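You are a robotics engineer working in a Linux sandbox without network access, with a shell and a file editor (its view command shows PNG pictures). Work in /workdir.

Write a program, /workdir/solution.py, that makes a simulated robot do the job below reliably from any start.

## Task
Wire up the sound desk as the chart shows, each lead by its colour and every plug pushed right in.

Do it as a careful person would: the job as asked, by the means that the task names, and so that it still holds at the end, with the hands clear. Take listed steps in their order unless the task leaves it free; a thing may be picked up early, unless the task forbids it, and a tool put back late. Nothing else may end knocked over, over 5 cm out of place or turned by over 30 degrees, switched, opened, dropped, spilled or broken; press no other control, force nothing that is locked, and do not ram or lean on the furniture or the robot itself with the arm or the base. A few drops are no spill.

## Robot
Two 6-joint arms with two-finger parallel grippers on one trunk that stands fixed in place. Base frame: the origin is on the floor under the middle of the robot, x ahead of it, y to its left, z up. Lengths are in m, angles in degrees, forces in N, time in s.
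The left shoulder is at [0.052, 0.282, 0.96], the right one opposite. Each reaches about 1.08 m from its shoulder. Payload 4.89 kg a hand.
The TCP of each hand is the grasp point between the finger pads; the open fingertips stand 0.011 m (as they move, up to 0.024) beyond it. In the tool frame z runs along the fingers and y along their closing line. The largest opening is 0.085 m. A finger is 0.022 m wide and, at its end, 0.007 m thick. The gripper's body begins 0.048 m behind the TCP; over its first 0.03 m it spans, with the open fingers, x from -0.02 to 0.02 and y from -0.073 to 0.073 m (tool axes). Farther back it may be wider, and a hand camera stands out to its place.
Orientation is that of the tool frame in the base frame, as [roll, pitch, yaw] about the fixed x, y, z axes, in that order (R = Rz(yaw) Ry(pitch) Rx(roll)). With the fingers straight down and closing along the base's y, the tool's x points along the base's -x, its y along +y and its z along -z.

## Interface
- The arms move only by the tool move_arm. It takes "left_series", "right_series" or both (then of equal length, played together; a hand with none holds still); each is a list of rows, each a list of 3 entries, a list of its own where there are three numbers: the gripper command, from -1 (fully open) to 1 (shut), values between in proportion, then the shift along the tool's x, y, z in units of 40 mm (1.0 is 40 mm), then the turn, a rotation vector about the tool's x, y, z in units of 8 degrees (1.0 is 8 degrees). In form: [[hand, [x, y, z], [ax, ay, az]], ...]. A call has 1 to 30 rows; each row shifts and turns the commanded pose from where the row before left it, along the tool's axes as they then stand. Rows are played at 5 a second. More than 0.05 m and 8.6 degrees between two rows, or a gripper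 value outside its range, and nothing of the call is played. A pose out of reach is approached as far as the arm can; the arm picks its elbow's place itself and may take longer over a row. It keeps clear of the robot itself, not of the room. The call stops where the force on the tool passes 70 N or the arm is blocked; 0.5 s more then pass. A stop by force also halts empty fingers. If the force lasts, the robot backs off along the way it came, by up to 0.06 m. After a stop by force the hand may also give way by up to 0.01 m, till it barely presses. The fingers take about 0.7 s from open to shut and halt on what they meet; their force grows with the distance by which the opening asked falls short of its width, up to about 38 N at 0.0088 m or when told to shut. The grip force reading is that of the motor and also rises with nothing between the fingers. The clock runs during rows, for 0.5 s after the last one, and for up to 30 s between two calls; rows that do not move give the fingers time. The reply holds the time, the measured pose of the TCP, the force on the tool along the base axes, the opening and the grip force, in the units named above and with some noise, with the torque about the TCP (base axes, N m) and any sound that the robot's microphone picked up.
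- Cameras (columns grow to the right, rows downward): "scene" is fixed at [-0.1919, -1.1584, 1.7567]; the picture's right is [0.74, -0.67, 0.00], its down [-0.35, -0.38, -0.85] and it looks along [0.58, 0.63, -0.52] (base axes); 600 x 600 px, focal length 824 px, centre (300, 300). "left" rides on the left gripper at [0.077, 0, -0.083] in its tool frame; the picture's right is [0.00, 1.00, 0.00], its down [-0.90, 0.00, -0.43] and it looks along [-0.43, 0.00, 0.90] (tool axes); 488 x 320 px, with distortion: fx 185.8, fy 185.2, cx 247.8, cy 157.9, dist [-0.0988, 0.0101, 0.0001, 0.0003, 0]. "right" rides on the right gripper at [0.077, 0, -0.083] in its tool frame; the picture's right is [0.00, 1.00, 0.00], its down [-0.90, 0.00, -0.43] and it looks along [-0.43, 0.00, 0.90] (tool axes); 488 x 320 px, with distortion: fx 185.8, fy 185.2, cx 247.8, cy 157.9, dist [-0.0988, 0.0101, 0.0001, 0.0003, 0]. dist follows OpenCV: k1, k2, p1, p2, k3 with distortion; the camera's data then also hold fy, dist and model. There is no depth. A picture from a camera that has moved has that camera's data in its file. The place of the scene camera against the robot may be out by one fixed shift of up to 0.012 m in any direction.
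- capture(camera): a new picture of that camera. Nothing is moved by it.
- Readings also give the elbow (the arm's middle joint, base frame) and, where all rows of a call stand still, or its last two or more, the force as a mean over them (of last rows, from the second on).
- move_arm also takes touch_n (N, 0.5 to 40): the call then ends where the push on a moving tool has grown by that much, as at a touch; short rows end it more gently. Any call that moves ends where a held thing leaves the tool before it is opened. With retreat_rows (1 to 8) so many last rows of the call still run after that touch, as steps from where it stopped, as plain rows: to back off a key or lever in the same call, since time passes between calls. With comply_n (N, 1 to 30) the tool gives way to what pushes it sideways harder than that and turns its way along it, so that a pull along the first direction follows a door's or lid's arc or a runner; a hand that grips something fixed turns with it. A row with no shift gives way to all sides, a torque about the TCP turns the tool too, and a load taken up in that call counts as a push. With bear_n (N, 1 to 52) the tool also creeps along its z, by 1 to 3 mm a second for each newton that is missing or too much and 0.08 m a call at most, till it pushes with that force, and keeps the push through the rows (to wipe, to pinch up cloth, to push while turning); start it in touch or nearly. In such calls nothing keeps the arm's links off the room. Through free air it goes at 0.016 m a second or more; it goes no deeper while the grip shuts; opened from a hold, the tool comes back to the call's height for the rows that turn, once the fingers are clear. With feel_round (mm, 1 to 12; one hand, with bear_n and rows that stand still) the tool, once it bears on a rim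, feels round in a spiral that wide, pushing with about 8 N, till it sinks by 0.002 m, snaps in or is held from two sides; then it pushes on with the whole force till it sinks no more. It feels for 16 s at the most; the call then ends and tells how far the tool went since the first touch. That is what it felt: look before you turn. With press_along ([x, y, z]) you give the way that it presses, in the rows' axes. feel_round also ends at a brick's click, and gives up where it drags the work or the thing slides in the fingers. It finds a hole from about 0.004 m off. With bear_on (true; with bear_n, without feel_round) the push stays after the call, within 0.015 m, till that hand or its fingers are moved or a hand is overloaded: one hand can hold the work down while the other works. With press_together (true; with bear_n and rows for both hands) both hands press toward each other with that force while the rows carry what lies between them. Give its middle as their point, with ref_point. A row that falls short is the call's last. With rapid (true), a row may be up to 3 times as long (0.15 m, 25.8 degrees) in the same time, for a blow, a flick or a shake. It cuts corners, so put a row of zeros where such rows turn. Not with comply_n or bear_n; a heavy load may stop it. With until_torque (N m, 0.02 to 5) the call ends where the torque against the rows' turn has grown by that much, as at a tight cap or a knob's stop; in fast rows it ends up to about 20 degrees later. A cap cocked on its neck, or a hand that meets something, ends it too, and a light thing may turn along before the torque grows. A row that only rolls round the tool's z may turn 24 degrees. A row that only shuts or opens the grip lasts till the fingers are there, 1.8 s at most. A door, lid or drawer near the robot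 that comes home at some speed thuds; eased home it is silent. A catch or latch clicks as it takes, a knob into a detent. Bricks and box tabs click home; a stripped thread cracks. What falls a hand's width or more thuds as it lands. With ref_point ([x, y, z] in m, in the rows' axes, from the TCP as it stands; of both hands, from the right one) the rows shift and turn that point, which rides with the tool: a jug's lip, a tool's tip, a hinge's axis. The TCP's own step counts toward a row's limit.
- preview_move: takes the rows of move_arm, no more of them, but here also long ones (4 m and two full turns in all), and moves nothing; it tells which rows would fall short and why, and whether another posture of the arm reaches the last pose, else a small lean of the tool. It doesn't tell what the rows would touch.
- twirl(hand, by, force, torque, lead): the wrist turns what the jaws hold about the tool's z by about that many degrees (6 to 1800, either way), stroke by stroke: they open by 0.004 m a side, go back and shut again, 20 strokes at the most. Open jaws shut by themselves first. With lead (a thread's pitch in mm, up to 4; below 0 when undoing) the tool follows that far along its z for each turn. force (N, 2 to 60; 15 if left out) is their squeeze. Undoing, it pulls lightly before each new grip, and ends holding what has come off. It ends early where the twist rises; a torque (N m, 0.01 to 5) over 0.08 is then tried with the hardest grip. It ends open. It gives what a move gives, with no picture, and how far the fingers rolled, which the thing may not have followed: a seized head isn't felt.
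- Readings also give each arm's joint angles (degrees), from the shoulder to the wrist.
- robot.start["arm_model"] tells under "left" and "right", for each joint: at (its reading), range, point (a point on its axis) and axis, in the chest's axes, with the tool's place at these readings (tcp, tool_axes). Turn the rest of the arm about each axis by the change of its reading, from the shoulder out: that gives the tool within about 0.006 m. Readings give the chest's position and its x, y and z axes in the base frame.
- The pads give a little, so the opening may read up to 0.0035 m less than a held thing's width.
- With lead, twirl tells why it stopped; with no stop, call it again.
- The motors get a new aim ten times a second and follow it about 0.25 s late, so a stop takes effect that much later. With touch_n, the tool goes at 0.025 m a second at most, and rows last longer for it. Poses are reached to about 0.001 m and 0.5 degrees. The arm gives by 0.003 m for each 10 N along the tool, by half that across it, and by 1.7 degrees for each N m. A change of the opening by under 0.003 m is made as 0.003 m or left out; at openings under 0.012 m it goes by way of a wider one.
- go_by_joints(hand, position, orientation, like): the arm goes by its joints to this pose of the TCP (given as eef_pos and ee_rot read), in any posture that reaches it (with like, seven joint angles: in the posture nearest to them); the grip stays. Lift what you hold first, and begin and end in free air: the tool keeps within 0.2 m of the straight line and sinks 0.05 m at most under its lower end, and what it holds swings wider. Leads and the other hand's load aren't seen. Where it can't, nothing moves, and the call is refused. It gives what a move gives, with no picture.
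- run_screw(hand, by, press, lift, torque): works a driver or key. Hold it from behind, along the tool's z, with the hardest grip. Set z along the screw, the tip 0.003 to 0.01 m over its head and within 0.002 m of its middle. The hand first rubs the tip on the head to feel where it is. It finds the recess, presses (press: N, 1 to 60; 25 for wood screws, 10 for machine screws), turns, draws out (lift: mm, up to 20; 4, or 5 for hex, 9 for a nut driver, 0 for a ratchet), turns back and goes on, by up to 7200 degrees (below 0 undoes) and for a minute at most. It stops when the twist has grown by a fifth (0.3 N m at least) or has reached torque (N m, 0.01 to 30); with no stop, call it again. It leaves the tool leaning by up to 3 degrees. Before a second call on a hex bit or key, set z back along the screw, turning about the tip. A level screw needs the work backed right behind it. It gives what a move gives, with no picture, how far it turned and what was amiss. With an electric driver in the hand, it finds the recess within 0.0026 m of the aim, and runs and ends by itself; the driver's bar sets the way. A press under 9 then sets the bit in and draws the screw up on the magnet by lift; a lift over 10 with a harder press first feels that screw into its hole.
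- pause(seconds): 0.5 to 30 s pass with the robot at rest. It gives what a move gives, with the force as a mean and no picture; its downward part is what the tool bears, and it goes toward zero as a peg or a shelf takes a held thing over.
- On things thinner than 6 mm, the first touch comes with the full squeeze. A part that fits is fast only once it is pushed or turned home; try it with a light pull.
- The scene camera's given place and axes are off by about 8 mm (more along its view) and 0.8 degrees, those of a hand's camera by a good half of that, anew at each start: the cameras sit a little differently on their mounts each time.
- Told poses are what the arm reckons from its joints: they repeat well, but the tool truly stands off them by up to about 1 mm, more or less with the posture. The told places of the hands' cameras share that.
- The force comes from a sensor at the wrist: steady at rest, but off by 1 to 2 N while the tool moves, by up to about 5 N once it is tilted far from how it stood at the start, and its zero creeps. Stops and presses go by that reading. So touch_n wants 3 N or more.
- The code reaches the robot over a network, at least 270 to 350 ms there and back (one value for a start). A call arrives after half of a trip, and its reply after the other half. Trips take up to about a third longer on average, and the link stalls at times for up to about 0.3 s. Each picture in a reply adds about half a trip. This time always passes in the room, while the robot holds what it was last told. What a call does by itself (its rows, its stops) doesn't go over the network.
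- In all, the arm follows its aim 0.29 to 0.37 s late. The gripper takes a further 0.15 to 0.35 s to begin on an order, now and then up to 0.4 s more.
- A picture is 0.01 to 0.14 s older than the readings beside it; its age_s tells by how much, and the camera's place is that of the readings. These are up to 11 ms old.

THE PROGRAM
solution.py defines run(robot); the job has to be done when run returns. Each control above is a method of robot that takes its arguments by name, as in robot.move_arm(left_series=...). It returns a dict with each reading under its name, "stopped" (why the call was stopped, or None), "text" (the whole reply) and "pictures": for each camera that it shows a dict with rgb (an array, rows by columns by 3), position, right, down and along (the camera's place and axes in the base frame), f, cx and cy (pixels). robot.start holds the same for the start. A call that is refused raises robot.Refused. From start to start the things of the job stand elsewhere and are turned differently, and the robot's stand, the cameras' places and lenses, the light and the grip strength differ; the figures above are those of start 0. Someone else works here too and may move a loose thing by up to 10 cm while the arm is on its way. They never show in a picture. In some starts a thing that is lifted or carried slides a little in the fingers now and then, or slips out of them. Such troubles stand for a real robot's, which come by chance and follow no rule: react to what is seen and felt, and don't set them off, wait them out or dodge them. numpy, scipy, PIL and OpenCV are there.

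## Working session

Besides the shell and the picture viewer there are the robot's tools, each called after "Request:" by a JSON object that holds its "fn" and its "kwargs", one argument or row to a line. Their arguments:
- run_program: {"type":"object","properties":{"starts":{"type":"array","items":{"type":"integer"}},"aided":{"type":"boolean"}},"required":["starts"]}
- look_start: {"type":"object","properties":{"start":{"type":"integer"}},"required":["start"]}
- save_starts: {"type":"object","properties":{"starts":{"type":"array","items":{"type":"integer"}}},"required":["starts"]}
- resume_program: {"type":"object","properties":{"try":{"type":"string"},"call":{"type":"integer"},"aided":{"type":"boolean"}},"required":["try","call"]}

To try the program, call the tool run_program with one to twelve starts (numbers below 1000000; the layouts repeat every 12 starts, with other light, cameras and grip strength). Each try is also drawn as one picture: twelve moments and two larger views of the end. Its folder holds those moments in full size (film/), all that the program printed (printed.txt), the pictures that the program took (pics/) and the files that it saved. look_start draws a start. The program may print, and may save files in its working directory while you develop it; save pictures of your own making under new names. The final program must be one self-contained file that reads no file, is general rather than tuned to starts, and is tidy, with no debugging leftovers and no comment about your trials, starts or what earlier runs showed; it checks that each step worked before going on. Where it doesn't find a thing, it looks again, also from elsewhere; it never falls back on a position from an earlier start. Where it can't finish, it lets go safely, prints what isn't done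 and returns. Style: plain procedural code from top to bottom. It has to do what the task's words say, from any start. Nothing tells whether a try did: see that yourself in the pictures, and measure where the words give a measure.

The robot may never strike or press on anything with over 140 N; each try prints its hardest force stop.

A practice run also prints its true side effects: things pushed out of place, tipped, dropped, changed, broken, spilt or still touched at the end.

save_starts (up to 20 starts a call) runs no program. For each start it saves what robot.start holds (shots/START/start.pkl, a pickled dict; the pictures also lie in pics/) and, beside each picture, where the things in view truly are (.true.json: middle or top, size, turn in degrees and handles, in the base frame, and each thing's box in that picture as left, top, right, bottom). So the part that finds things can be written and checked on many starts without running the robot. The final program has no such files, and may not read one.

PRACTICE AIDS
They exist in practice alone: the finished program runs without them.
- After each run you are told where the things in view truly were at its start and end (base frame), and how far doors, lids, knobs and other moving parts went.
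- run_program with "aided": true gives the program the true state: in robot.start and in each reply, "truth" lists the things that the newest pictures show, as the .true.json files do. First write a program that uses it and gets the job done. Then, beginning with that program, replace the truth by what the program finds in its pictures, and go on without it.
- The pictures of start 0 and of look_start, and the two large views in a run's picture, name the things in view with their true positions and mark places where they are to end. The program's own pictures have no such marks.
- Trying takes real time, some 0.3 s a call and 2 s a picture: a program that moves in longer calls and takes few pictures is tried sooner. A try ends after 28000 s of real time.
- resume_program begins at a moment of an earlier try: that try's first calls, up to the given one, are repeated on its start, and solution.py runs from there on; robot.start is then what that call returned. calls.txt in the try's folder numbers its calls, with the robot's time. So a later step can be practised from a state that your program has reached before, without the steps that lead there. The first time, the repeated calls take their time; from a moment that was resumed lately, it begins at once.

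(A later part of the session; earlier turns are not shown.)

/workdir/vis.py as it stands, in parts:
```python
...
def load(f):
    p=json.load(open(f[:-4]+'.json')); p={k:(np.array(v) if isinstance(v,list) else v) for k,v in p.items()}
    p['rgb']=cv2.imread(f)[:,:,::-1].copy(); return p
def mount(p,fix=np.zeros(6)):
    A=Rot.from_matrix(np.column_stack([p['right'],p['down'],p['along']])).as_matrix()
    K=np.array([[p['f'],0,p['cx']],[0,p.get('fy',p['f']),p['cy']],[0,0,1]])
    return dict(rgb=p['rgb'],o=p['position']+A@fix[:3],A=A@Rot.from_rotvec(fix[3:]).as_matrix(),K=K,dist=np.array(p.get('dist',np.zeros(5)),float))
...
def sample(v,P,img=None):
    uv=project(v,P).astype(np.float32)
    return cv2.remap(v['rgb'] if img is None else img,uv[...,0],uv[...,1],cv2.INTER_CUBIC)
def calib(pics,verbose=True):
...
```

```bash
cd /workdir && ls && cat kin.py && cat vis.py
```

```text
exp_base.py
kin.py
mont.py
pics
runs
shots
solution.py
start0
t1.py
t2.py
t3.py
t4.py
t5.py
v
vis.py
import numpy as np, pickle
from scipy.spatial.transform import Rotation as Rot
def frame(yaw, tilt):
    return (Rot.from_euler('z', yaw, degrees=True) * Rot.from_euler('y', 180 - tilt, degrees=True)).as_matrix()
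def ext(hand,p,R):
    s=1 if hand=='left' else -1
    base=np.array([0.06,0.42*s,0.96])
    W=p-0.242*R[:,2]-base
    r=np.hypot(W[0],W[1]); a=np.arctan2(W[1],W[0])+s*np.arcsin(0.134/r)
    fwd=np.array([np.cos(a),np.sin(a),0]); lat=np.array([-np.sin(a),np.cos(a),0])
    a5=np.cross(R[:,2],lat); a5/=np.linalg.norm(a5)
    P=W-0.1*a5
    return np.hypot(P@fwd,P[2])
if __name__=='__main__':
    s=pickle.load(open('shots/0/start.pkl','rb'))['arm_model']['left']
    P=np.array(s['point']);A=np.array(s['axis'])
    l=A[1]
    pl=lambda v:np.linalg.norm(v-(v@l)*l)
    print(pl(P[3]-P[1]),pl(P[4]-P[3]),(P[6]-P[0])@l,pl(P[6]-P[5]), s['tcp'][2]-P[5][2])
    print(ext('left',np.array([0.82,0,0.8]),frame(0,30)),np.sqrt(.425**2+.392**2+2*.425*.392*np.cos(np.radians(2))))
    for yaw,t in [(0,20),(0,25),(90,20),(-90,20),(180,20),(0,0)]:
        out=[]
        for x in [0.6,0.65,0.7,0.75,0.8,0.85,0.9,0.95]:
            ys=[y for y in np.arange(-0.5,0.5,0.005) if ext('left',np.array([x,y,0.78]),frame(yaw,t))<0.80]
            out.append((x,round(float(min(ys)),2) if ys else None))
        print(yaw,t,out)
import numpy as np, cv2, json, glob
from scipy.spatial.transform import Rotation as Rot
from scipy.optimize import least_squares
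def load(f):
    p=json.load(open(f[:-4]+'.json')); p={k:(np.array(v) if isinstance(v,list) else v) for k,v in p.items()}
    p['rgb']=cv2.imread(f)[:,:,::-1].copy(); return p
def mount(p,fix=np.zeros(6)):
    A=Rot.from_matrix(np.column_stack([p['right'],p['down'],p['along']])).as_matrix()
    K=np.array([[p['f'],0,p['cx']],[0,p.get('fy',p['f']),p['cy']],[0,0,1]])
    return dict(rgb=p['rgb'],o=p['position']+A@fix[:3],A=A@Rot.from_rotvec(fix[3:]).as_matrix(),K=K,dist=np.array(p.get('dist',np.zeros(5)),float))
def project(v,P):
    q=(np.asarray(P)-v['o'])@v['A']; z=np.maximum(q[...,2],1e-6)
    x,y=q[...,0]/z,q[...,1]/z; r2=x*x+y*y; k1,k2,p1,p2,k3=v['dist']
    r2c=np.minimum(r2,4)
    s=1+r2c*(k1+r2c*(k2+r2c*k3))
    u=x*s+2*p1*x*y+p2*(r2c+2*x*x); w=y*s+p1*(r2c+2*y*y)+2*p2*x*y
    K=v['K']; return np.stack([K[0,0]*u+K[0,2],K[1,1]*w+K[1,2]],-1)
def norm_pts(v,uv):
    n=cv2.undistortPointsIter(np.asarray(uv,float).reshape(-1,1,2),v['K'],v['dist'],None,None,(3,30,1e-8)).reshape(-1,2)
    return np.c_[n,np.ones(len(n))]
def rays(v,uv):
    d=norm_pts(v,uv)@v['A'].T; return d/np.linalg.norm(d,axis=1,keepdims=True)
def sample(v,P,img=None):
    uv=project(v,P).astype(np.float32)
    return cv2.remap(v['rgb'] if img is None else img,uv[...,0],uv[...,1],cv2.INTER_CUBIC)
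def calib(pics,verbose=True):
    sift=cv2.SIFT_create(contrastThreshold=0.02); F=[]
    for p in pics:
        v=mount(p); g=cv2.cvtColor(p['rgb'],cv2.COLOR_RGB2GRAY)
        g=cv2.resize(g,None,fx=2,fy=2,interpolation=cv2.INTER_CUBIC)
        k,d=sift.detectAndCompute(g,None)
        uv=(np.array([a.pt for a in k])-0.25+0.5)/2-0.5
        F.append((v,norm_pts(v,uv),d))
    I=[];J=[];A=[];B=[]
    bf=cv2.BFMatcher()
    for i in range(len(F)):
        for j in range(i):
            for m,n in bf.knnMatch(F[i][2],F[j][2],k=2):
                if m.distance<0.7*n.distance:
                    I.append(i);J.append(j);A.append(F[i][1][m.queryIdx]);B.append(F[j][1][m.trainIdx])
    I,J,A,B=map(np.array,(I,J,A,B))
    def geo(fix):
        V=[mount(p,fix) for p in pics]; O=np.array([v['o'] for v in V]); M=np.array([v['A'] for v in V])
        a=np.einsum('nij,nj->ni',M[I],A); b=np.einsum('nij,nj->ni',M[J],B); t=O[J]-O[I]
        e=np.einsum('ni,ni->n',np.cross(a,b),t)
        ga=np.einsum('nji,nj->ni',M[I],np.cross(b,t))[:,:2]; gb=np.einsum('nji,nj->ni',M[J],np.cross(t,a))[:,:2]
        n=np.cross(a,b); s=np.einsum('ni,ni->n',np.cross(t,b),n)/np.einsum('ni,ni->n',n,n)
        return 186*e/np.sqrt((ga**2).sum(1)+(gb**2).sum(1)),O[I]+a*s[:,None],s
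    e,P,s=geo(np.zeros(6)); ok=(abs(e)<6)&(s>0.1)&(P[:,2]>0.72)&(P[:,0]<1.3)&(np.linalg.norm(A-B,axis=1)>0.02)
    I,J,A,B=I[ok],J[ok],A[ok],B[ok]
    r=least_squares(lambda f:np.r_[geo(f)[0],0.3*f/np.r_[[0.004]*3,[0.008]*3]],np.zeros(6),loss='cauchy',f_scale=0.3,x_scale=0.001)
    e,P,s=geo(r.x)
    if verbose: print(len(e),'matches; med',np.median(abs(e)).round(3),'fix',(r.x[:3]*1000).round(2),np.degrees(r.x[3:]).round(3), 'sd',(np.sqrt(np.diag(np.linalg.inv(r.jac.T@r.jac)))*0.3*1000).round(2))
    return r.x,P[abs(e)<0.5]
```

```bash
cd /workdir && cat t3.py t4.py exp_base.py && cat solution.py && nproc && free -g && python3 -c "import cv2,scipy,numpy;print(cv2.__version__,scipy.__version__,numpy.__version__)"
```

```text
import pickle,sys
from vis import *
def views(s):
    log=pickle.load(open(f'runs/003_start{s}/log.pkl','rb')); V=[]
    for h in ['left','right']:
        L=[l for l in log if l[0]==h]
        fix,P=pickle.load(open(f'runs/003_start{s}/fix_{h}.pkl','rb'))
        for l in L:
            v=mount(l[2],fix); st=l[1]; R=Rot.from_euler('xyz',st[h+'_ee_rot'],degrees=True).as_matrix()
            v['tcp']=np.array(st[h+'_eef_pos']); v['R']=R; v['width']=st[h+'_width']; v['hand']=h
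            V.append(v)
    return V
if __name__=='__main__':
  V=views(2)
  print([(((v['o']-v['tcp'])@v['R'])*1000).round(1) for v in V[:10]])
  for s,sh in [(2,0),(3,0.1),(9,0),(11,-0.1)]:
    V=views(s)
    for h in ['left','right']:
        fix,P=pickle.load(open(f'runs/003_start{s}/fix_{h}.pkl','rb'))
        m=(P[:,2]>0.745)&(P[:,2]<0.798)&(abs(P[:,0]-0.86)<0.025)
        out=[]
        for a,b in [(0.2,0.27),(0.12,0.19),(0.02,0.11),(-0.07,0.02),(-0.21,-0.08),(-0.3,-0.22)]:
            q=P[m&(P[:,1]>a+sh)&(P[:,1]<b+sh)]
            out.append((len(q),round(float(np.median(q[:,0])),4) if len(q) else 0))
        c=P[(P[:,0]>1.0)&(P[:,2]>0.8)&(P[:,2]<1.05)&(abs(P[:,1]-sh)<0.2)]
        A=np.c_[np.ones(len(c)),c[:,1],c[:,2]-0.74]; r=least_squares(lambda w:A@w-c[:,0],[1,0,0.5],loss='cauchy',f_scale=0.002)
        print(s,h,out,'chart',r.x.round(3),np.percentile(c,[1,99],axis=0).round(3).tolist())
from t3 import *
def gripper_mask(v):
    w=v['width']/2; tip=0.024-0.013*(w/0.0425)**2
    m=np.zeros(v['rgb'].shape[:2],np.uint8)
    for s in (1,-1):
        for pts in ([(x,s*y,z) for x in (-.013,.013) for y in (w-.002,w+.012) for z in (tip+.001,tip-.042)],
                    [(x,s*y,tip-.038) for x in (-.017,.017) for y in (w+.003,w+.03)]+[(x,s*y,-.085) for x in (-.021,.021) for y in (0.0,.08)],
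                    [(x,s*y,z) for x in (-.03,.021) for y in (0,.04) for z in (-.052,-.09)]):
            P=np.array(pts); P=np.concatenate([P[:,None]*t+P[None]*(1-t) for t in (0.25,.5)]).reshape(-1,3)
            cv2.fillConvexPoly(m,cv2.convexHull(project(v,P@v['R'].T+v['tcp']).astype(np.int32)),1)
    return m
if __name__=='__main__':
  rows=[]
  for s,sh,xs in [(2,0,[0.8615,0.8645,0.8647,0.8648,0.845]),(11,-0.1,[0.845,0.8658,0.8658,0.8658,0.8655])]:
    V=views(s)
    Y,Z=np.meshgrid(np.arange(0.28,-0.32,-0.0003)+sh,np.arange(0.815,0.735,-0.0003))
    X=np.select([Y-sh>0.192,Y-sh>0.113,Y-sh>-0.074,Y-sh>-0.217],xs[:4],xs[4])
    acc=0;W=0
    for v in V:
        P=np.stack([X,Y,Z],-1); uv=project(v,P)
        ok=(sample(v,P,gripper_mask(v)*255)==0)&(uv[...,0]>3)&(uv[...,0]<484)&(uv[...,1]>3)&(uv[...,1]<316)
        J=np.linalg.norm(np.gradient(uv,axis=0),axis=2)*np.linalg.norm(np.gradient(uv,axis=1),axis=2)
        w=(ok*J**4)[...,None]; acc=acc+w*sample(v,P); W=W+w
    im=np.clip(acc/(W+1e-30)*1.6,0,255).astype(np.uint8)
    for y in np.arange(280,-320,-10):
        x=int(round((280-y)/0.3)); cv2.line(im,(x,0),(x,8 if y%50 else 16),(255,255,0),1)
        if y%50==0: cv2.putText(im,str(y),(x+2,26),0,0.4,(255,255,0),1)
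    rows.append(im); cv2.imwrite(f'v/face{s}.png',im[:,:,::-1])
  o=[]
  for v in (V[0],V[8]):
    a=v['rgb'].copy(); cv2.drawContours(a,cv2.findContours(gripper_mask(v),0,1)[0],-1,(255,0,255),1); o.append(a)
  o=np.hstack(o); o=cv2.copyMakeBorder(o,0,0,0,rows[0].shape[1]-o.shape[1],0)
  cv2.imwrite('v/b.png',np.vstack(rows+[o])[:,:,::-1])
import numpy as np, time, pickle
from scipy.spatial.transform import Rotation as Rot
np.set_printoptions(precision=4,suppress=True,linewidth=200)
def frame(yaw, tilt, spin=0):
    return (Rot.from_euler('z', yaw, degrees=True) * Rot.from_euler('y', 180 - tilt, degrees=True)* Rot.from_euler('z', spin, degrees=True)).as_matrix()
def pose(st, hand):
    return np.array(st[hand + '_eef_pos']), Rot.from_euler('xyz', st[hand + '_ee_rot'], degrees=True).as_matrix()
def rows_to(p0, R0, p1, R1, g, step=0.04, ang=8):
    rv = Rot.from_matrix(R0.T @ R1).as_rotvec()
    n = max(1, int(np.ceil(max(np.linalg.norm(p1 - p0) / step, np.degrees(np.linalg.norm(rv)) / ang))))
    rows = []
    for i in range(n):
        R = R0 @ Rot.from_rotvec(rv * i / n).as_matrix()
        rows.append([g, list(R.T @ (p1 - p0) / n / 0.04), list(np.degrees(rv) / n / 8)])
    return rows
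S={}
def G(w): return 1-2*w/0.085
def show(tag,hand):
    st=S['st']; extra=[l for l in st['text'].split('\n') if not l.startswith(('left','right','chest','clock'))]
    print(tag,st['clock'],st[hand+'_eef_pos'],st[hand+'_ee_rot'],'F',st[hand+'_contact_force'],'M',st[hand+'_moment'],'w',st[hand+'_width'],st[hand+'_finger_force'],(st['stopped'] or '')[30:70],[e for e in extra if not e.startswith('stopped')])
def go(hand,p,R,g,tag='go',step=0.04,still=0,**kw):
    p0,R0=pose(S['st'],hand)
    rows=rows_to(p0,R0,np.array(p),R,g,step)+[[g,[0,0,0],[0,0,0]]]*still
    while rows:
        S['st']=S['robot'].move_arm(**{hand+'_series':rows[:30]},**kw); rows=rows[30:]
    show(tag,hand)
def stay(hand,g,n,tag='stay',**kw):
    S['st']=S['robot'].move_arm(**{hand+'_series':[[g,[0,0,0],[0,0,0]]]*n},**kw); show(tag,hand)
def cap(c):
    r=S['robot'].capture(camera=c); S['truth']=r.get('truth'); return r
def plugs(col):
    T=S['truth']; return [t for t in T if t['name'].startswith(col)]
import numpy as np, time, pickle
from scipy.spatial.transform import Rotation as Rot
np.set_printoptions(precision=4,suppress=True,linewidth=200)
def frame(yaw, tilt, spin=0):
    return (Rot.from_euler('z', yaw, degrees=True) * Rot.from_euler('y', 180 - tilt, degrees=True)* Rot.from_euler('z', spin, degrees=True)).as_matrix()
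def pose(st, hand):
    return np.array(st[hand + '_eef_pos']), Rot.from_euler('xyz', st[hand + '_ee_rot'], degrees=True).as_matrix()
def rows_to(p0, R0, p1, R1, g, step=0.04, ang=8):
    rv = Rot.from_matrix(R0.T @ R1).as_rotvec()
    n = max(1, int(np.ceil(max(np.linalg.norm(p1 - p0) / step, np.degrees(np.linalg.norm(rv)) / ang))))
    rows = []
    for i in range(n):
        R = R0 @ Rot.from_rotvec(rv * i / n).as_matrix()
        rows.append([g, list(R.T @ (p1 - p0) / n / 0.04), list(np.degrees(rv) / n / 8)])
    return rows
S={}
def G(w): return 1-2*w/0.085
def show(tag,hand):
    st=S['st']; extra=[l for l in st['text'].split('\n') if not l.startswith(('left','right','chest','clock'))]
    print(tag,st['clock'],st[hand+'_eef_pos'],st[hand+'_ee_rot'],'F',st[hand+'_contact_force'],'M',st[hand+'_moment'],'w',st[hand+'_width'],st[hand+'_finger_force'],(st['stopped'] or '')[30:70],[e for e in extra if not e.startswith('stopped')])
def go(hand,p,R,g,tag='go',step=0.04,still=0,**kw):
    p0,R0=pose(S['st'],hand)
    rows=rows_to(p0,R0,np.array(p),R,g,step)+[[g,[0,0,0],[0,0,0]]]*still
    while rows:
        S['st']=S['robot'].move_arm(**{hand+'_series':rows[:30]},**kw); rows=rows[30:]
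    show(tag,hand)
def stay(hand,g,n,tag='stay',**kw):
    S['st']=S['robot'].move_arm(**{hand+'_series':[[g,[0,0,0],[0,0,0]]]*n},**kw); show(tag,hand)
def cap(c):
    r=S['robot'].capture(camera=c); S['truth']=r.get('truth'); return r
def plugs(col):
    T=S['truth']; return [t for t in T if t['name'].startswith(col)]
LOG=[]
def snap(h,tag):
    r=cap(h); LOG.append((h,{k:v for k,v in S['st'].items() if k not in('pictures','truth')},r['pictures'][h],tag,r['truth']))
def ends(col):
    T=S['truth']; lead=[t for t in T if t['name']==col+' lead'][0]; out=[]
    for t in T:
        if t['name']==col+' plug':
            c=np.array(t['centre']); k=np.array(lead['corners']); e=k[np.argmin(abs(np.linalg.norm(k-c,axis=1)-0.033))]
            d=c-e; d[2]=0; out.append((c,d/np.linalg.norm(d),t))
    return out
def run(robot):
    global show
    S['robot']=robot; S['st']=robot.start; S['truth']=robot.start['truth']
    loud=show
    def show(tag,h):
        if S['st']['stopped'] and tag!='down' or 'heard' in S['st']['text']: loud(tag,h)
    for h,s in (('left',1),('right',-1)):
        o='right' if s>0 else 'left'
        go(o,[0.6,-0.42*s,1.0],frame(0,0),-1)
        for p,R in [([0.75,0.2*s,0.955],frame(0,-5)),([0.80,0.25*s,0.93],frame(-30*s,30)),([0.86,0.10*s,0.97],frame(0,45)),([0.84,0.03*s,0.98],frame(-10*s,35,40)),([0.84,0.12*s,0.98],frame(-10*s,35,-40)),
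                    ([0.78,0.0*s,0.86],frame(0,20)),([0.78,0.12*s,0.86],frame(0,20)),([0.78,0.24*s,0.86],frame(0,20))]:
            go(h,p,R,-1,still=1); snap(h,'survey')
    for h,s,col in (('right',-1,'red'),('left',1,'green'),('left',1,'green')):
        o='right' if s>0 else 'left'
        go(o,[0.6,-0.42*s,1.0],frame(0,0),-1)
        go(h,[0.75,0.2*s,0.955],frame(0,-5),-1,still=1); snap(h,'over')
        E=ends(col)
        if not E: continue
        c,d,t=max(E,key=lambda e:e[0][1]*s)
        yaw=np.degrees(np.arctan2(d[1],d[0])); R=frame(yaw,8)
        p=c-0.0135*d-0.0185*R[:,2]
        go(h,p+[0,0,0.07],R,G(0.024),still=1); snap(h,'above')
        E=ends(col); c2=min(E,key=lambda e:np.linalg.norm(e[0]-c))
        if np.linalg.norm(c2[0]-c)>0.002:
            print('MOVED',c,c2[0]); c,d,t=c2; yaw=np.degrees(np.arctan2(d[1],d[0])); R=frame(yaw,8); p=c-0.0135*d-0.0185*R[:,2]
            go(h,p+[0,0,0.07],R,G(0.024),still=1)
        go(h,p+[0,0,0.008],R,G(0.024),step=0.02)
        go(h,p-[0,0,0.004],R,G(0.024),'down',step=0.003,touch_n=3); z=pose(S['st'],h)[0][2]
        p[2]=z+0.0008
        go(h,p,R,G(0.024)); stay(h,1,1)
        def rep(tag):
            snap(h,tag); q,Q=pose(S['st'],h); E=ends(col)
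            if not E: print('unseen'); return
            e=min(E,key=lambda e:np.linalg.norm(e[0]-q))
            print(col,tag,'z',round(q[2],4),(Q.T@(e[0]-q)*1000).round(1),e[2].get('tilt'),S['st'][h+'_width'],S['st'][h+'_finger_force'])
        rep('grip')
        go(h,p+[0,0,0.06],R,1,step=0.02,still=1); rep('lift')
        go(h,[0.66,0.25*s,0.83],frame(0,8),1,step=0.02,still=1); rep('c1')
        go(h,[0.76,0.15*s,0.84],frame(0,8),1,step=0.02,still=1); rep('c2')
        q=np.array([0.62,p[1],p[2]])
        go(h,q+[0,0,0.05],R,1,step=0.02,still=1); rep('c3')
        go(h,q+[0,0,0.001],R,1,'down',step=0.01,touch_n=3); stay(h,G(0.024),3)
        go(h,q+[0,0,0.12],R,G(0.024))
    go(h,[0.75,0.2*s,0.955],frame(0,-5),-1,still=1); snap(h,'over'); cap('scene')
    pickle.dump(LOG,open('log.pkl','wb'))
2
               total        used        free      shared  buff/cache   available
Mem:               3           0           3           0           0           3
Swap:              0           0           0
4.12.0 1.16.1 2.3.5
```

View /workdir/start0/pics/000_scene.png

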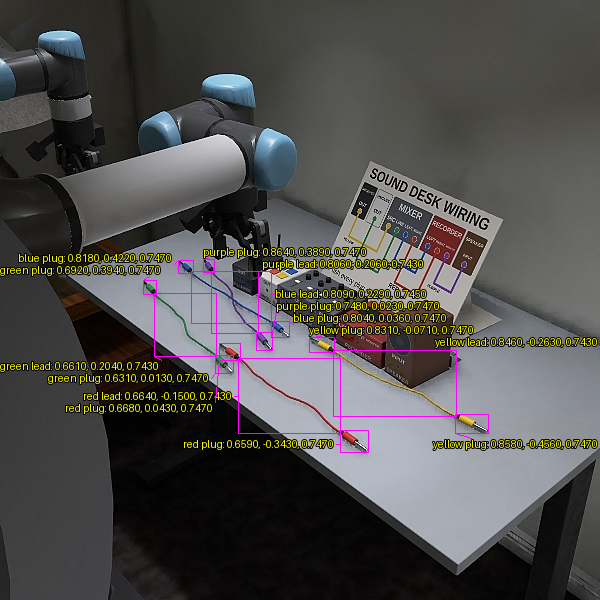

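```bash
cd /workdir && cat mont.py && python3 - <<'E'
import pickle,cv2,numpy as np
log=pickle.load(open('runs/007_start12/log.pkl','rb'))
print([(l[0][0],l[3]) for l in log])
ims=[l[2]['rgb'] for l in log[:16]]
rows=[np.hstack(ims[i:i+4]) for i in range(0,16,4)]
cv2.imwrite('v/a.png',np.vstack(rows)[:,:,::-1])
print(log[0][2].keys()); print(log[0][1].keys())
for t in log[0][4]: print({k:(v if k!='corners' else len(v)) for k,v in t.items()})
E
```

```text
import sys,cv2,numpy as np
# usage: mont.py out cols scale files...
out,cols,sc=sys.argv[1],int(sys.argv[2]),float(sys.argv[3])
ims=[]
for f in sys.argv[4:]:
    im=cv2.imread(f); im=cv2.resize(im,None,fx=sc,fy=sc,interpolation=cv2.INTER_CUBIC)
    cv2.putText(im,f.split('/')[-1][:-4],(3,14),0,0.5,(0,255,255),1); ims.append(im)
h=max(i.shape[0] for i in ims); w=max(i.shape[1] for i in ims)
ims=[cv2.copyMakeBorder(i,0,h-i.shape[0],0,w-i.shape[1],0) for i in ims]
while len(ims)%cols: ims.append(np.zeros_like(ims[0]))
cv2.imwrite(out,np.vstack([np.hstack(ims[i:i+cols]) for i in range(0,len(ims),cols)]))
[('l', 'survey'), ('l', 'survey'), ('l', 'survey'), ('l', 'survey'), ('l', 'survey'), ('l', 'survey'), ('l', 'survey'), ('l', 'survey'), ('r', 'survey'), ('r', 'survey'), ('r', 'survey'), ('r', 'survey'), ('r', 'survey'), ('r', 'survey'), ('r', 'survey'), ('r', 'survey'), ('r', 'over'), ('r', 'above'), ('r', 'grip'), ('r', 'lift'), ('r', 'c1'), ('r', 'c2'), ('r', 'c3'), ('l', 'over'), ('l', 'above'), ('l', 'grip'), ('l', 'lift'), ('l', 'c1'), ('l', 'c2'), ('l', 'c3'), ('l', 'over'), ('l', 'above'), ('l', 'grip'), ('l', 'lift'), ('l', 'c1'), ('l', 'c2'), ('l', 'c3'), ('l', 'over')]
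dict_keys(['position', 'right', 'down', 'along', 'f', 'cx', 'cy', 'fy', 'dist', 'model', 'age_s', 'rgb'])
dict_keys(['stopped', 'text', 'clock', 'left_eef_pos', 'left_ee_rot', 'left_contact_force', 'left_moment', 'left_width', 'left_finger_force', 'left_joint angles', 'left_elbow', 'right_eef_pos', 'right_ee_rot', 'right_contact_force', 'right_moment', 'right_width', 'right_finger_force', 'right_joint angles', 'right_elbow', "left joints allow a turn about the tool's z of", 'chest position', 'chest axes'])
{'name': 'yellow lead', 'centre': [0.846, -0.263, 0.743], 'corners': 4, 'top_z': 0.747}
{'name': 'yellow plug', 'centre': [0.831, -0.071, 0.747], 'size': [0.014, 0.014, 0.07], 'yaw': 5.0, 'tilt': 90, 'foot_top_z': [0.739, 0.755]}
{'name': 'yellow plug', 'centre': [0.858, -0.456, 0.747], 'size': [0.014, 0.014, 0.07], 'yaw': -177.0, 'tilt': 90, 'foot_top_z': [0.739, 0.755]}
{'name': 'green lead', 'centre': [0.661, 0.204, 0.743], 'corners': 4, 'top_z': 0.747}
{'name': 'green plug', 'centre': [0.692, 0.394, 0.747], 'size': [0.014, 0.014, 0.07], 'yaw': -6.0, 'tilt': 90, 'foot_top_z': [0.74, 0.754]}
{'name': 'green plug', 'centre': [0.631, 0.013, 0.747], 'size': [0.014, 0.014, 0.07], 'yaw': 130.0, 'tilt': 90, 'foot_top_z': [0.74, 0.754]}
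{'name': 'blue lead', 'centre': [0.809, 0.229, 0.745], 'corners': 4, 'top_z': 0.749}
{'name': 'blue plug', 'centre': [0.818, 0.422, 0.747], 'size': [0.014, 0.014, 0.07], 'yaw': 173.0, 'tilt': 90, 'foot_top_z': [0.737, 0.756]}
{'name': 'blue plug', 'centre': [0.804, 0.036, 0.747], 'size': [0.014, 0.014, 0.07], 'yaw': -8.0, 'tilt': 90, 'foot_top_z': [0.737, 0.756]}
{'name': 'red lead', 'centre': [0.664, -0.15, 0.743], 'corners': 4, 'top_z': 0.747}
{'name': 'red plug', 'centre': [0.668, 0.043, 0.747], 'size': [0.014, 0.014, 0.07], 'yaw': -1.0, 'tilt': 90, 'foot_top_z': [0.739, 0.755]}
{'name': 'red plug', 'centre': [0.659, -0.343, 0.747], 'size': [0.014, 0.014, 0.07], 'yaw': 178.0, 'tilt': 90, 'foot_top_z': [0.739, 0.755]}
{'name': 'purple lead', 'centre': [0.806, 0.206, 0.743], 'corners': 4, 'top_z': 0.747}
{'name': 'purple plug', 'centre': [0.864, 0.389, 0.747], 'size': [0.014, 0.014, 0.07], 'yaw': -17.0, 'tilt': 90, 'foot_top_z': [0.739, 0.755]}
{'name': 'purple plug', 'centre': [0.748, 0.023, 0.747], 'size': [0.014, 0.014, 0.07], 'yaw': 165.0, 'tilt': 90, 'foot_top_z': [0.739, 0.755]}
{'name': 'wireless receiver', 'centre': [0.909, 0.239, 0.802], 'size': [0.07, 0.11, 0.124], 'yaw': -85.0, 'tilt': 0, 'foot_top_z': [0.74, 0.864]}
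```

View /workdir/v/a.png

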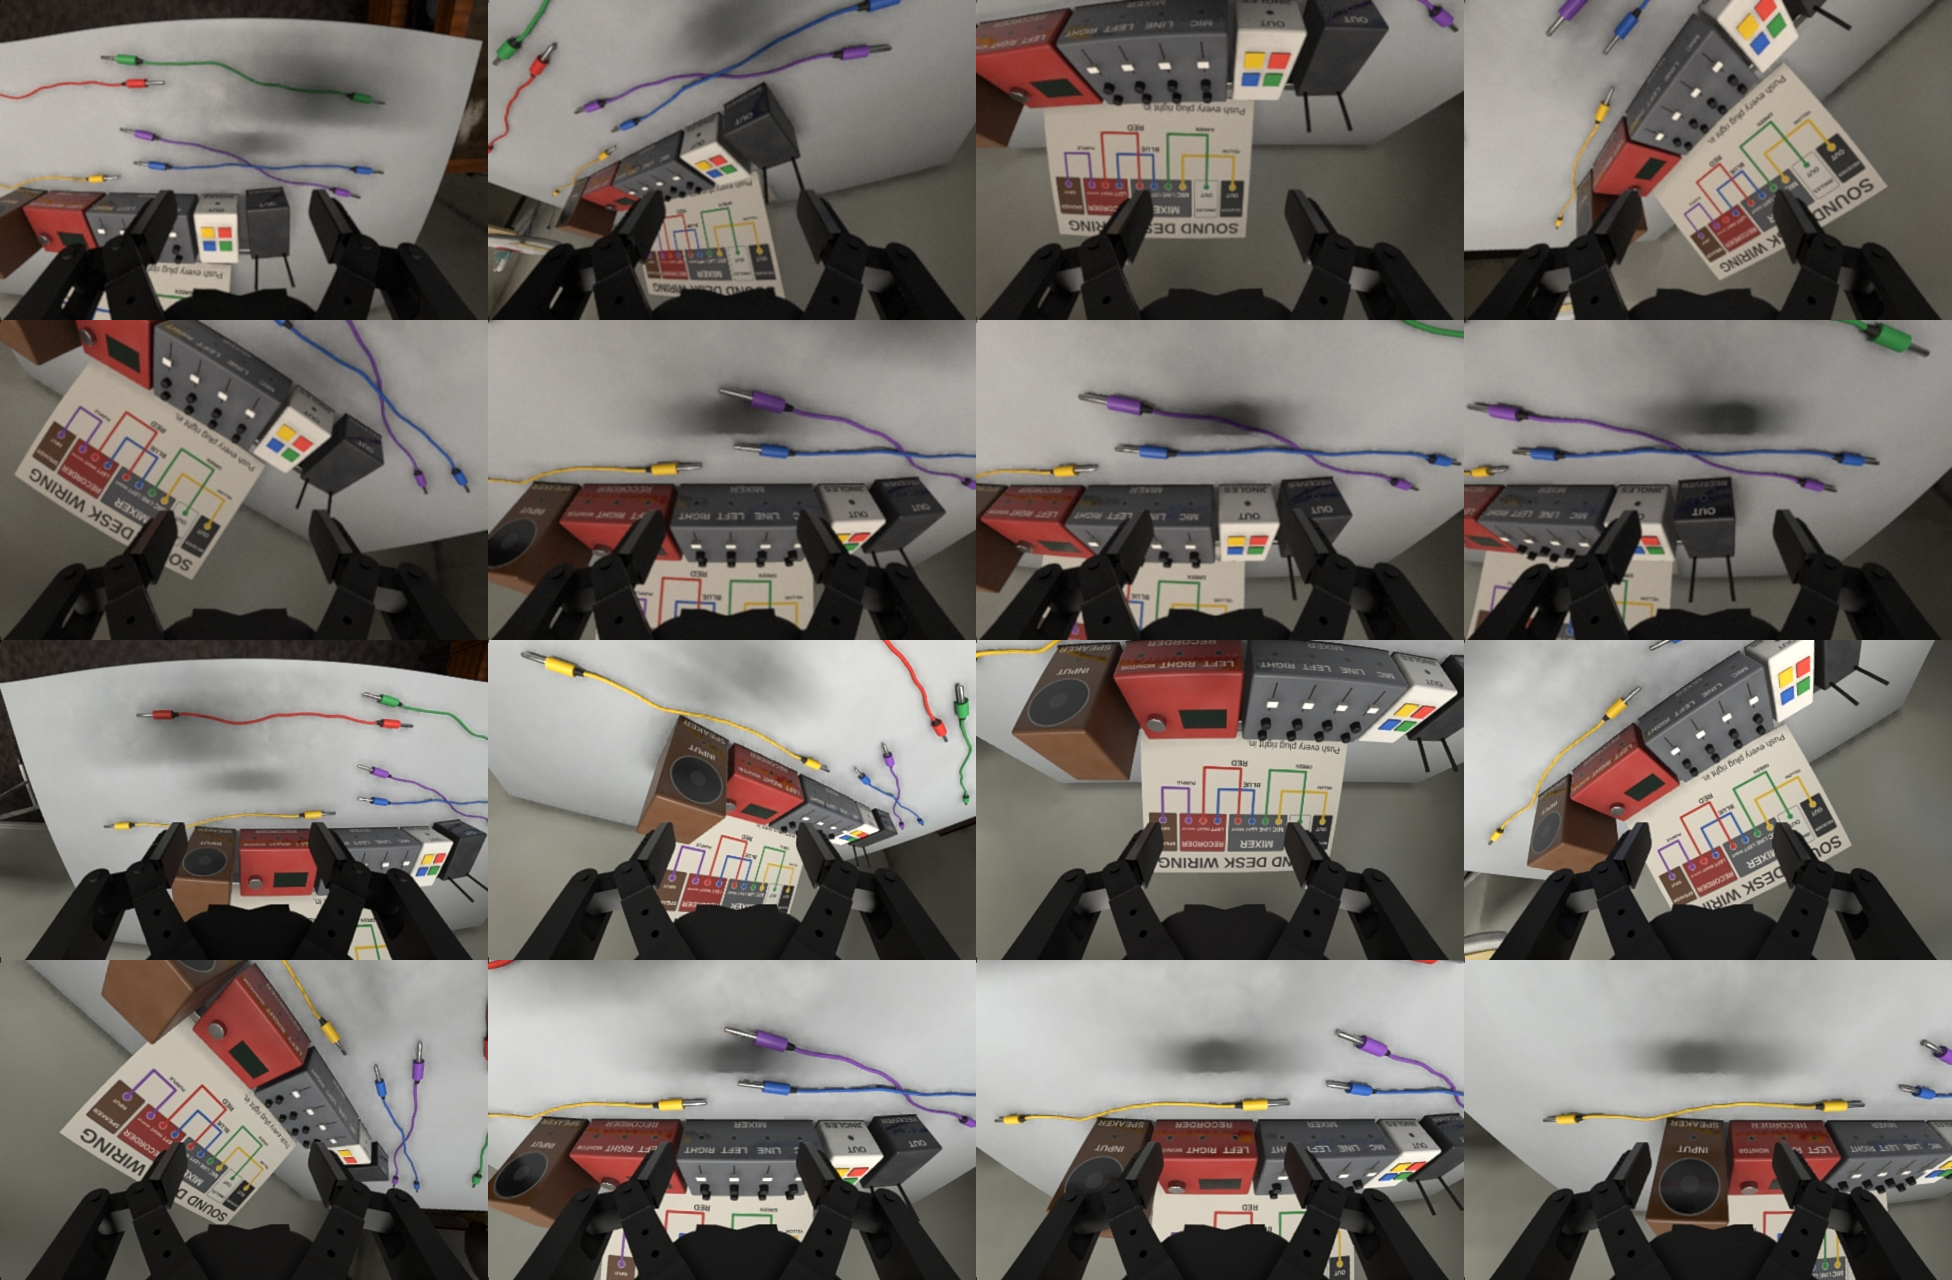

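```bash
cd /workdir && cat > d7.py <<'E'
import pickle,os
from vis import *
from t4 import gripper_mask
def views(s):
    log=pickle.load(open(f'runs/007_start{s}/log.pkl','rb')); V=[]
    f=f'runs/007_start{s}/fix.pkl'
    if not os.path.exists(f):
        pickle.dump({h:calib([l[2] for l in log if l[0]==h and l[3]=='survey']) for h in('left','right')},open(f,'wb'))
    FX=pickle.load(open(f,'rb'))
    for h,st,p,tag,truth in log:
        v=mount(p,FX[h][0]); v['R']=Rot.from_euler('xyz',st[h+'_ee_rot'],degrees=True).as_matrix()
        v['tcp']=np.array(st[h+'_eef_pos']); v['width']=st[h+'_width']; v['hand']=h; v['tag']=tag; v['truth']=truth; v['pic']=p; v['st']=st
        V.append(v)
    return V,FX
if __name__=='__main__':
    out=[]
    for s in range(12,24):
        V,FX=views(s)
        Y,X=np.meshgrid(np.arange(0.62,-0.62,-0.002),np.arange(0.99,0.45,-0.002)); P=np.stack([X,Y,0*X+0.745],-1)
        im=np.where((Y>0)[...,None],sample(V[0],P),sample(V[8],P))
        for x in np.arange(0.5,0.95,0.1): cv2.line(im,(0,int((0.99-x)/0.002)),(12,int((0.99-x)/0.002)),(255,255,0)); cv2.putText(im,'%.1f'%x,(12,int((0.99-x)/0.002)),0,0.4,(255,255,0))
        for y in np.arange(-0.5,0.51,0.1): cv2.putText(im,'%.1f'%y,(int((0.62-y)/0.002)-10,265),0,0.35,(255,255,0))
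        cv2.putText(im,str(s-12),(5,20),0,0.7,(255,0,255),2)
        out.append(im)
    cv2.imwrite('v/a.png',np.vstack([np.hstack(out[i:i+3]) for i in range(0,12,3)])[:,:,::-1])
E
time python3 d7.py
```

```text
1329 matches; med 0.187 fix [4.07 3.   1.92] [0.483 0.305 0.191] sd [0.18 0.18 0.14 0.38 0.45 0.27]
1226 matches; med 0.164 fix [ 0.67  5.22 -8.79] [-0.303  0.255 -0.141] sd [0.22 0.16 0.15 0.42 0.53 0.22]
1551 matches; med 0.17 fix [-2.33  2.22 -1.07] [0.11  0.557 0.582] sd [0.17 0.18 0.15 0.37 0.42 0.24]
1164 matches; med 0.189 fix [-4.29  3.73 -0.72] [-0.095 -0.343 -0.288] sd [0.23 0.21 0.15 0.5  0.56 0.25]
1419 matches; med 0.174 fix [-1.64  1.99 -0.75] [-0.218  0.311 -0.261] sd [0.18 0.17 0.14 0.38 0.45 0.24]
1090 matches; med 0.177 fix [1.24 2.9  3.54] [ 0.057 -0.318  0.024] sd [0.26 0.27 0.17 0.57 0.66 0.31]
1685 matches; med 0.169 fix [ 1.81 -0.4  -0.68] [ 0.264 -0.196 -0.353] sd [0.16 0.14 0.13 0.3  0.44 0.2 ]
849 matches; med 0.221 fix [0.84 2.95 0.05] [-0.211  0.539 -0.184] sd [0.23 0.25 0.18 0.5  0.51 0.34]
1442 matches; med 0.177 fix [-1.16 -0.42  2.99] [-0.08   0.455 -0.476] sd [0.13 0.16 0.13 0.36 0.31 0.26]
1067 matches; med 0.184 fix [ 4.25 -0.79 -8.66] [ 0.213  0.197 -0.009] sd [0.27 0.21 0.15 0.46 0.59 0.29]
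1404 matches; med 0.158 fix [ 6.180e+00 -1.000e-02 -1.205e+01] [-0.175  0.104 -0.138] sd [0.17 0.16 0.14 0.37 0.43 0.24]
941 matches; med 0.169 fix [-2.46  3.86  1.32] [-0.252 -0.054 -0.056] sd [0.27 0.24 0.18 0.54 0.63 0.31]
1383 matches; med 0.164 fix [-0.63  2.78  3.34] [-0.141 -0.182 -0.614] sd [0.17 0.17 0.14 0.38 0.51 0.23]
1055 matches; med 0.189 fix [ 1.28  4.13 -9.17] [ 0.356 -0.074 -0.13 ] sd [0.25 0.21 0.17 0.5  0.56 0.26]
1508 matches; med 0.171 fix [ 2.84  3.   11.43] [-0.098 -0.707 -0.369] sd [0.18 0.16 0.13 0.32 0.39 0.23]
986 matches; med 0.167 fix [  6.36   1.32 -12.86] [ 0.228 -0.181  0.857] sd [0.24 0.24 0.19 0.5  0.55 0.3 ]
1584 matches; med 0.167 fix [4.36 2.6  0.87] [ 0.124  0.684 -0.312] sd [0.17 0.15 0.12 0.32 0.41 0.23]
1027 matches; med 0.191 fix [-0.56  5.99 -1.92] [ 0.08  -0.266 -0.082] sd [0.27 0.19 0.18 0.54 0.64 0.25]
1592 matches; med 0.165 fix [ 6.44 -0.69  0.4 ] [ 0.365 -0.078  0.581] sd [0.17 0.17 0.14 0.38 0.42 0.23]
1050 matches; med 0.185 fix [ 3.52  6.55 -8.31] [-0.262  0.348  0.274] sd [0.25 0.21 0.17 0.53 0.58 0.26]
1483 matches; med 0.17 fix [-1.48  2.93 -1.83] [0.038 0.043 0.746] sd [0.18 0.13 0.13 0.27 0.45 0.22]
773 matches; med 0.228 fix [ 2.57  3.78 -3.13] [-0.131 -0.017  0.17 ] sd [0.25 0.28 0.19 0.57 0.55 0.35]
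1386 matches; med 0.17 fix [ 2.46 -0.38 -1.24] [ 0.202 -0.121  0.76 ] sd [0.14 0.16 0.15 0.35 0.33 0.25]
1433 matches; med 0.157 fix [2.6  2.67 3.42] [0.04  0.456 0.504] sd [0.21 0.18 0.15 0.38 0.51 0.23]
real	0m31.618s
user	0m44.901s
sys	0m2.921s
```

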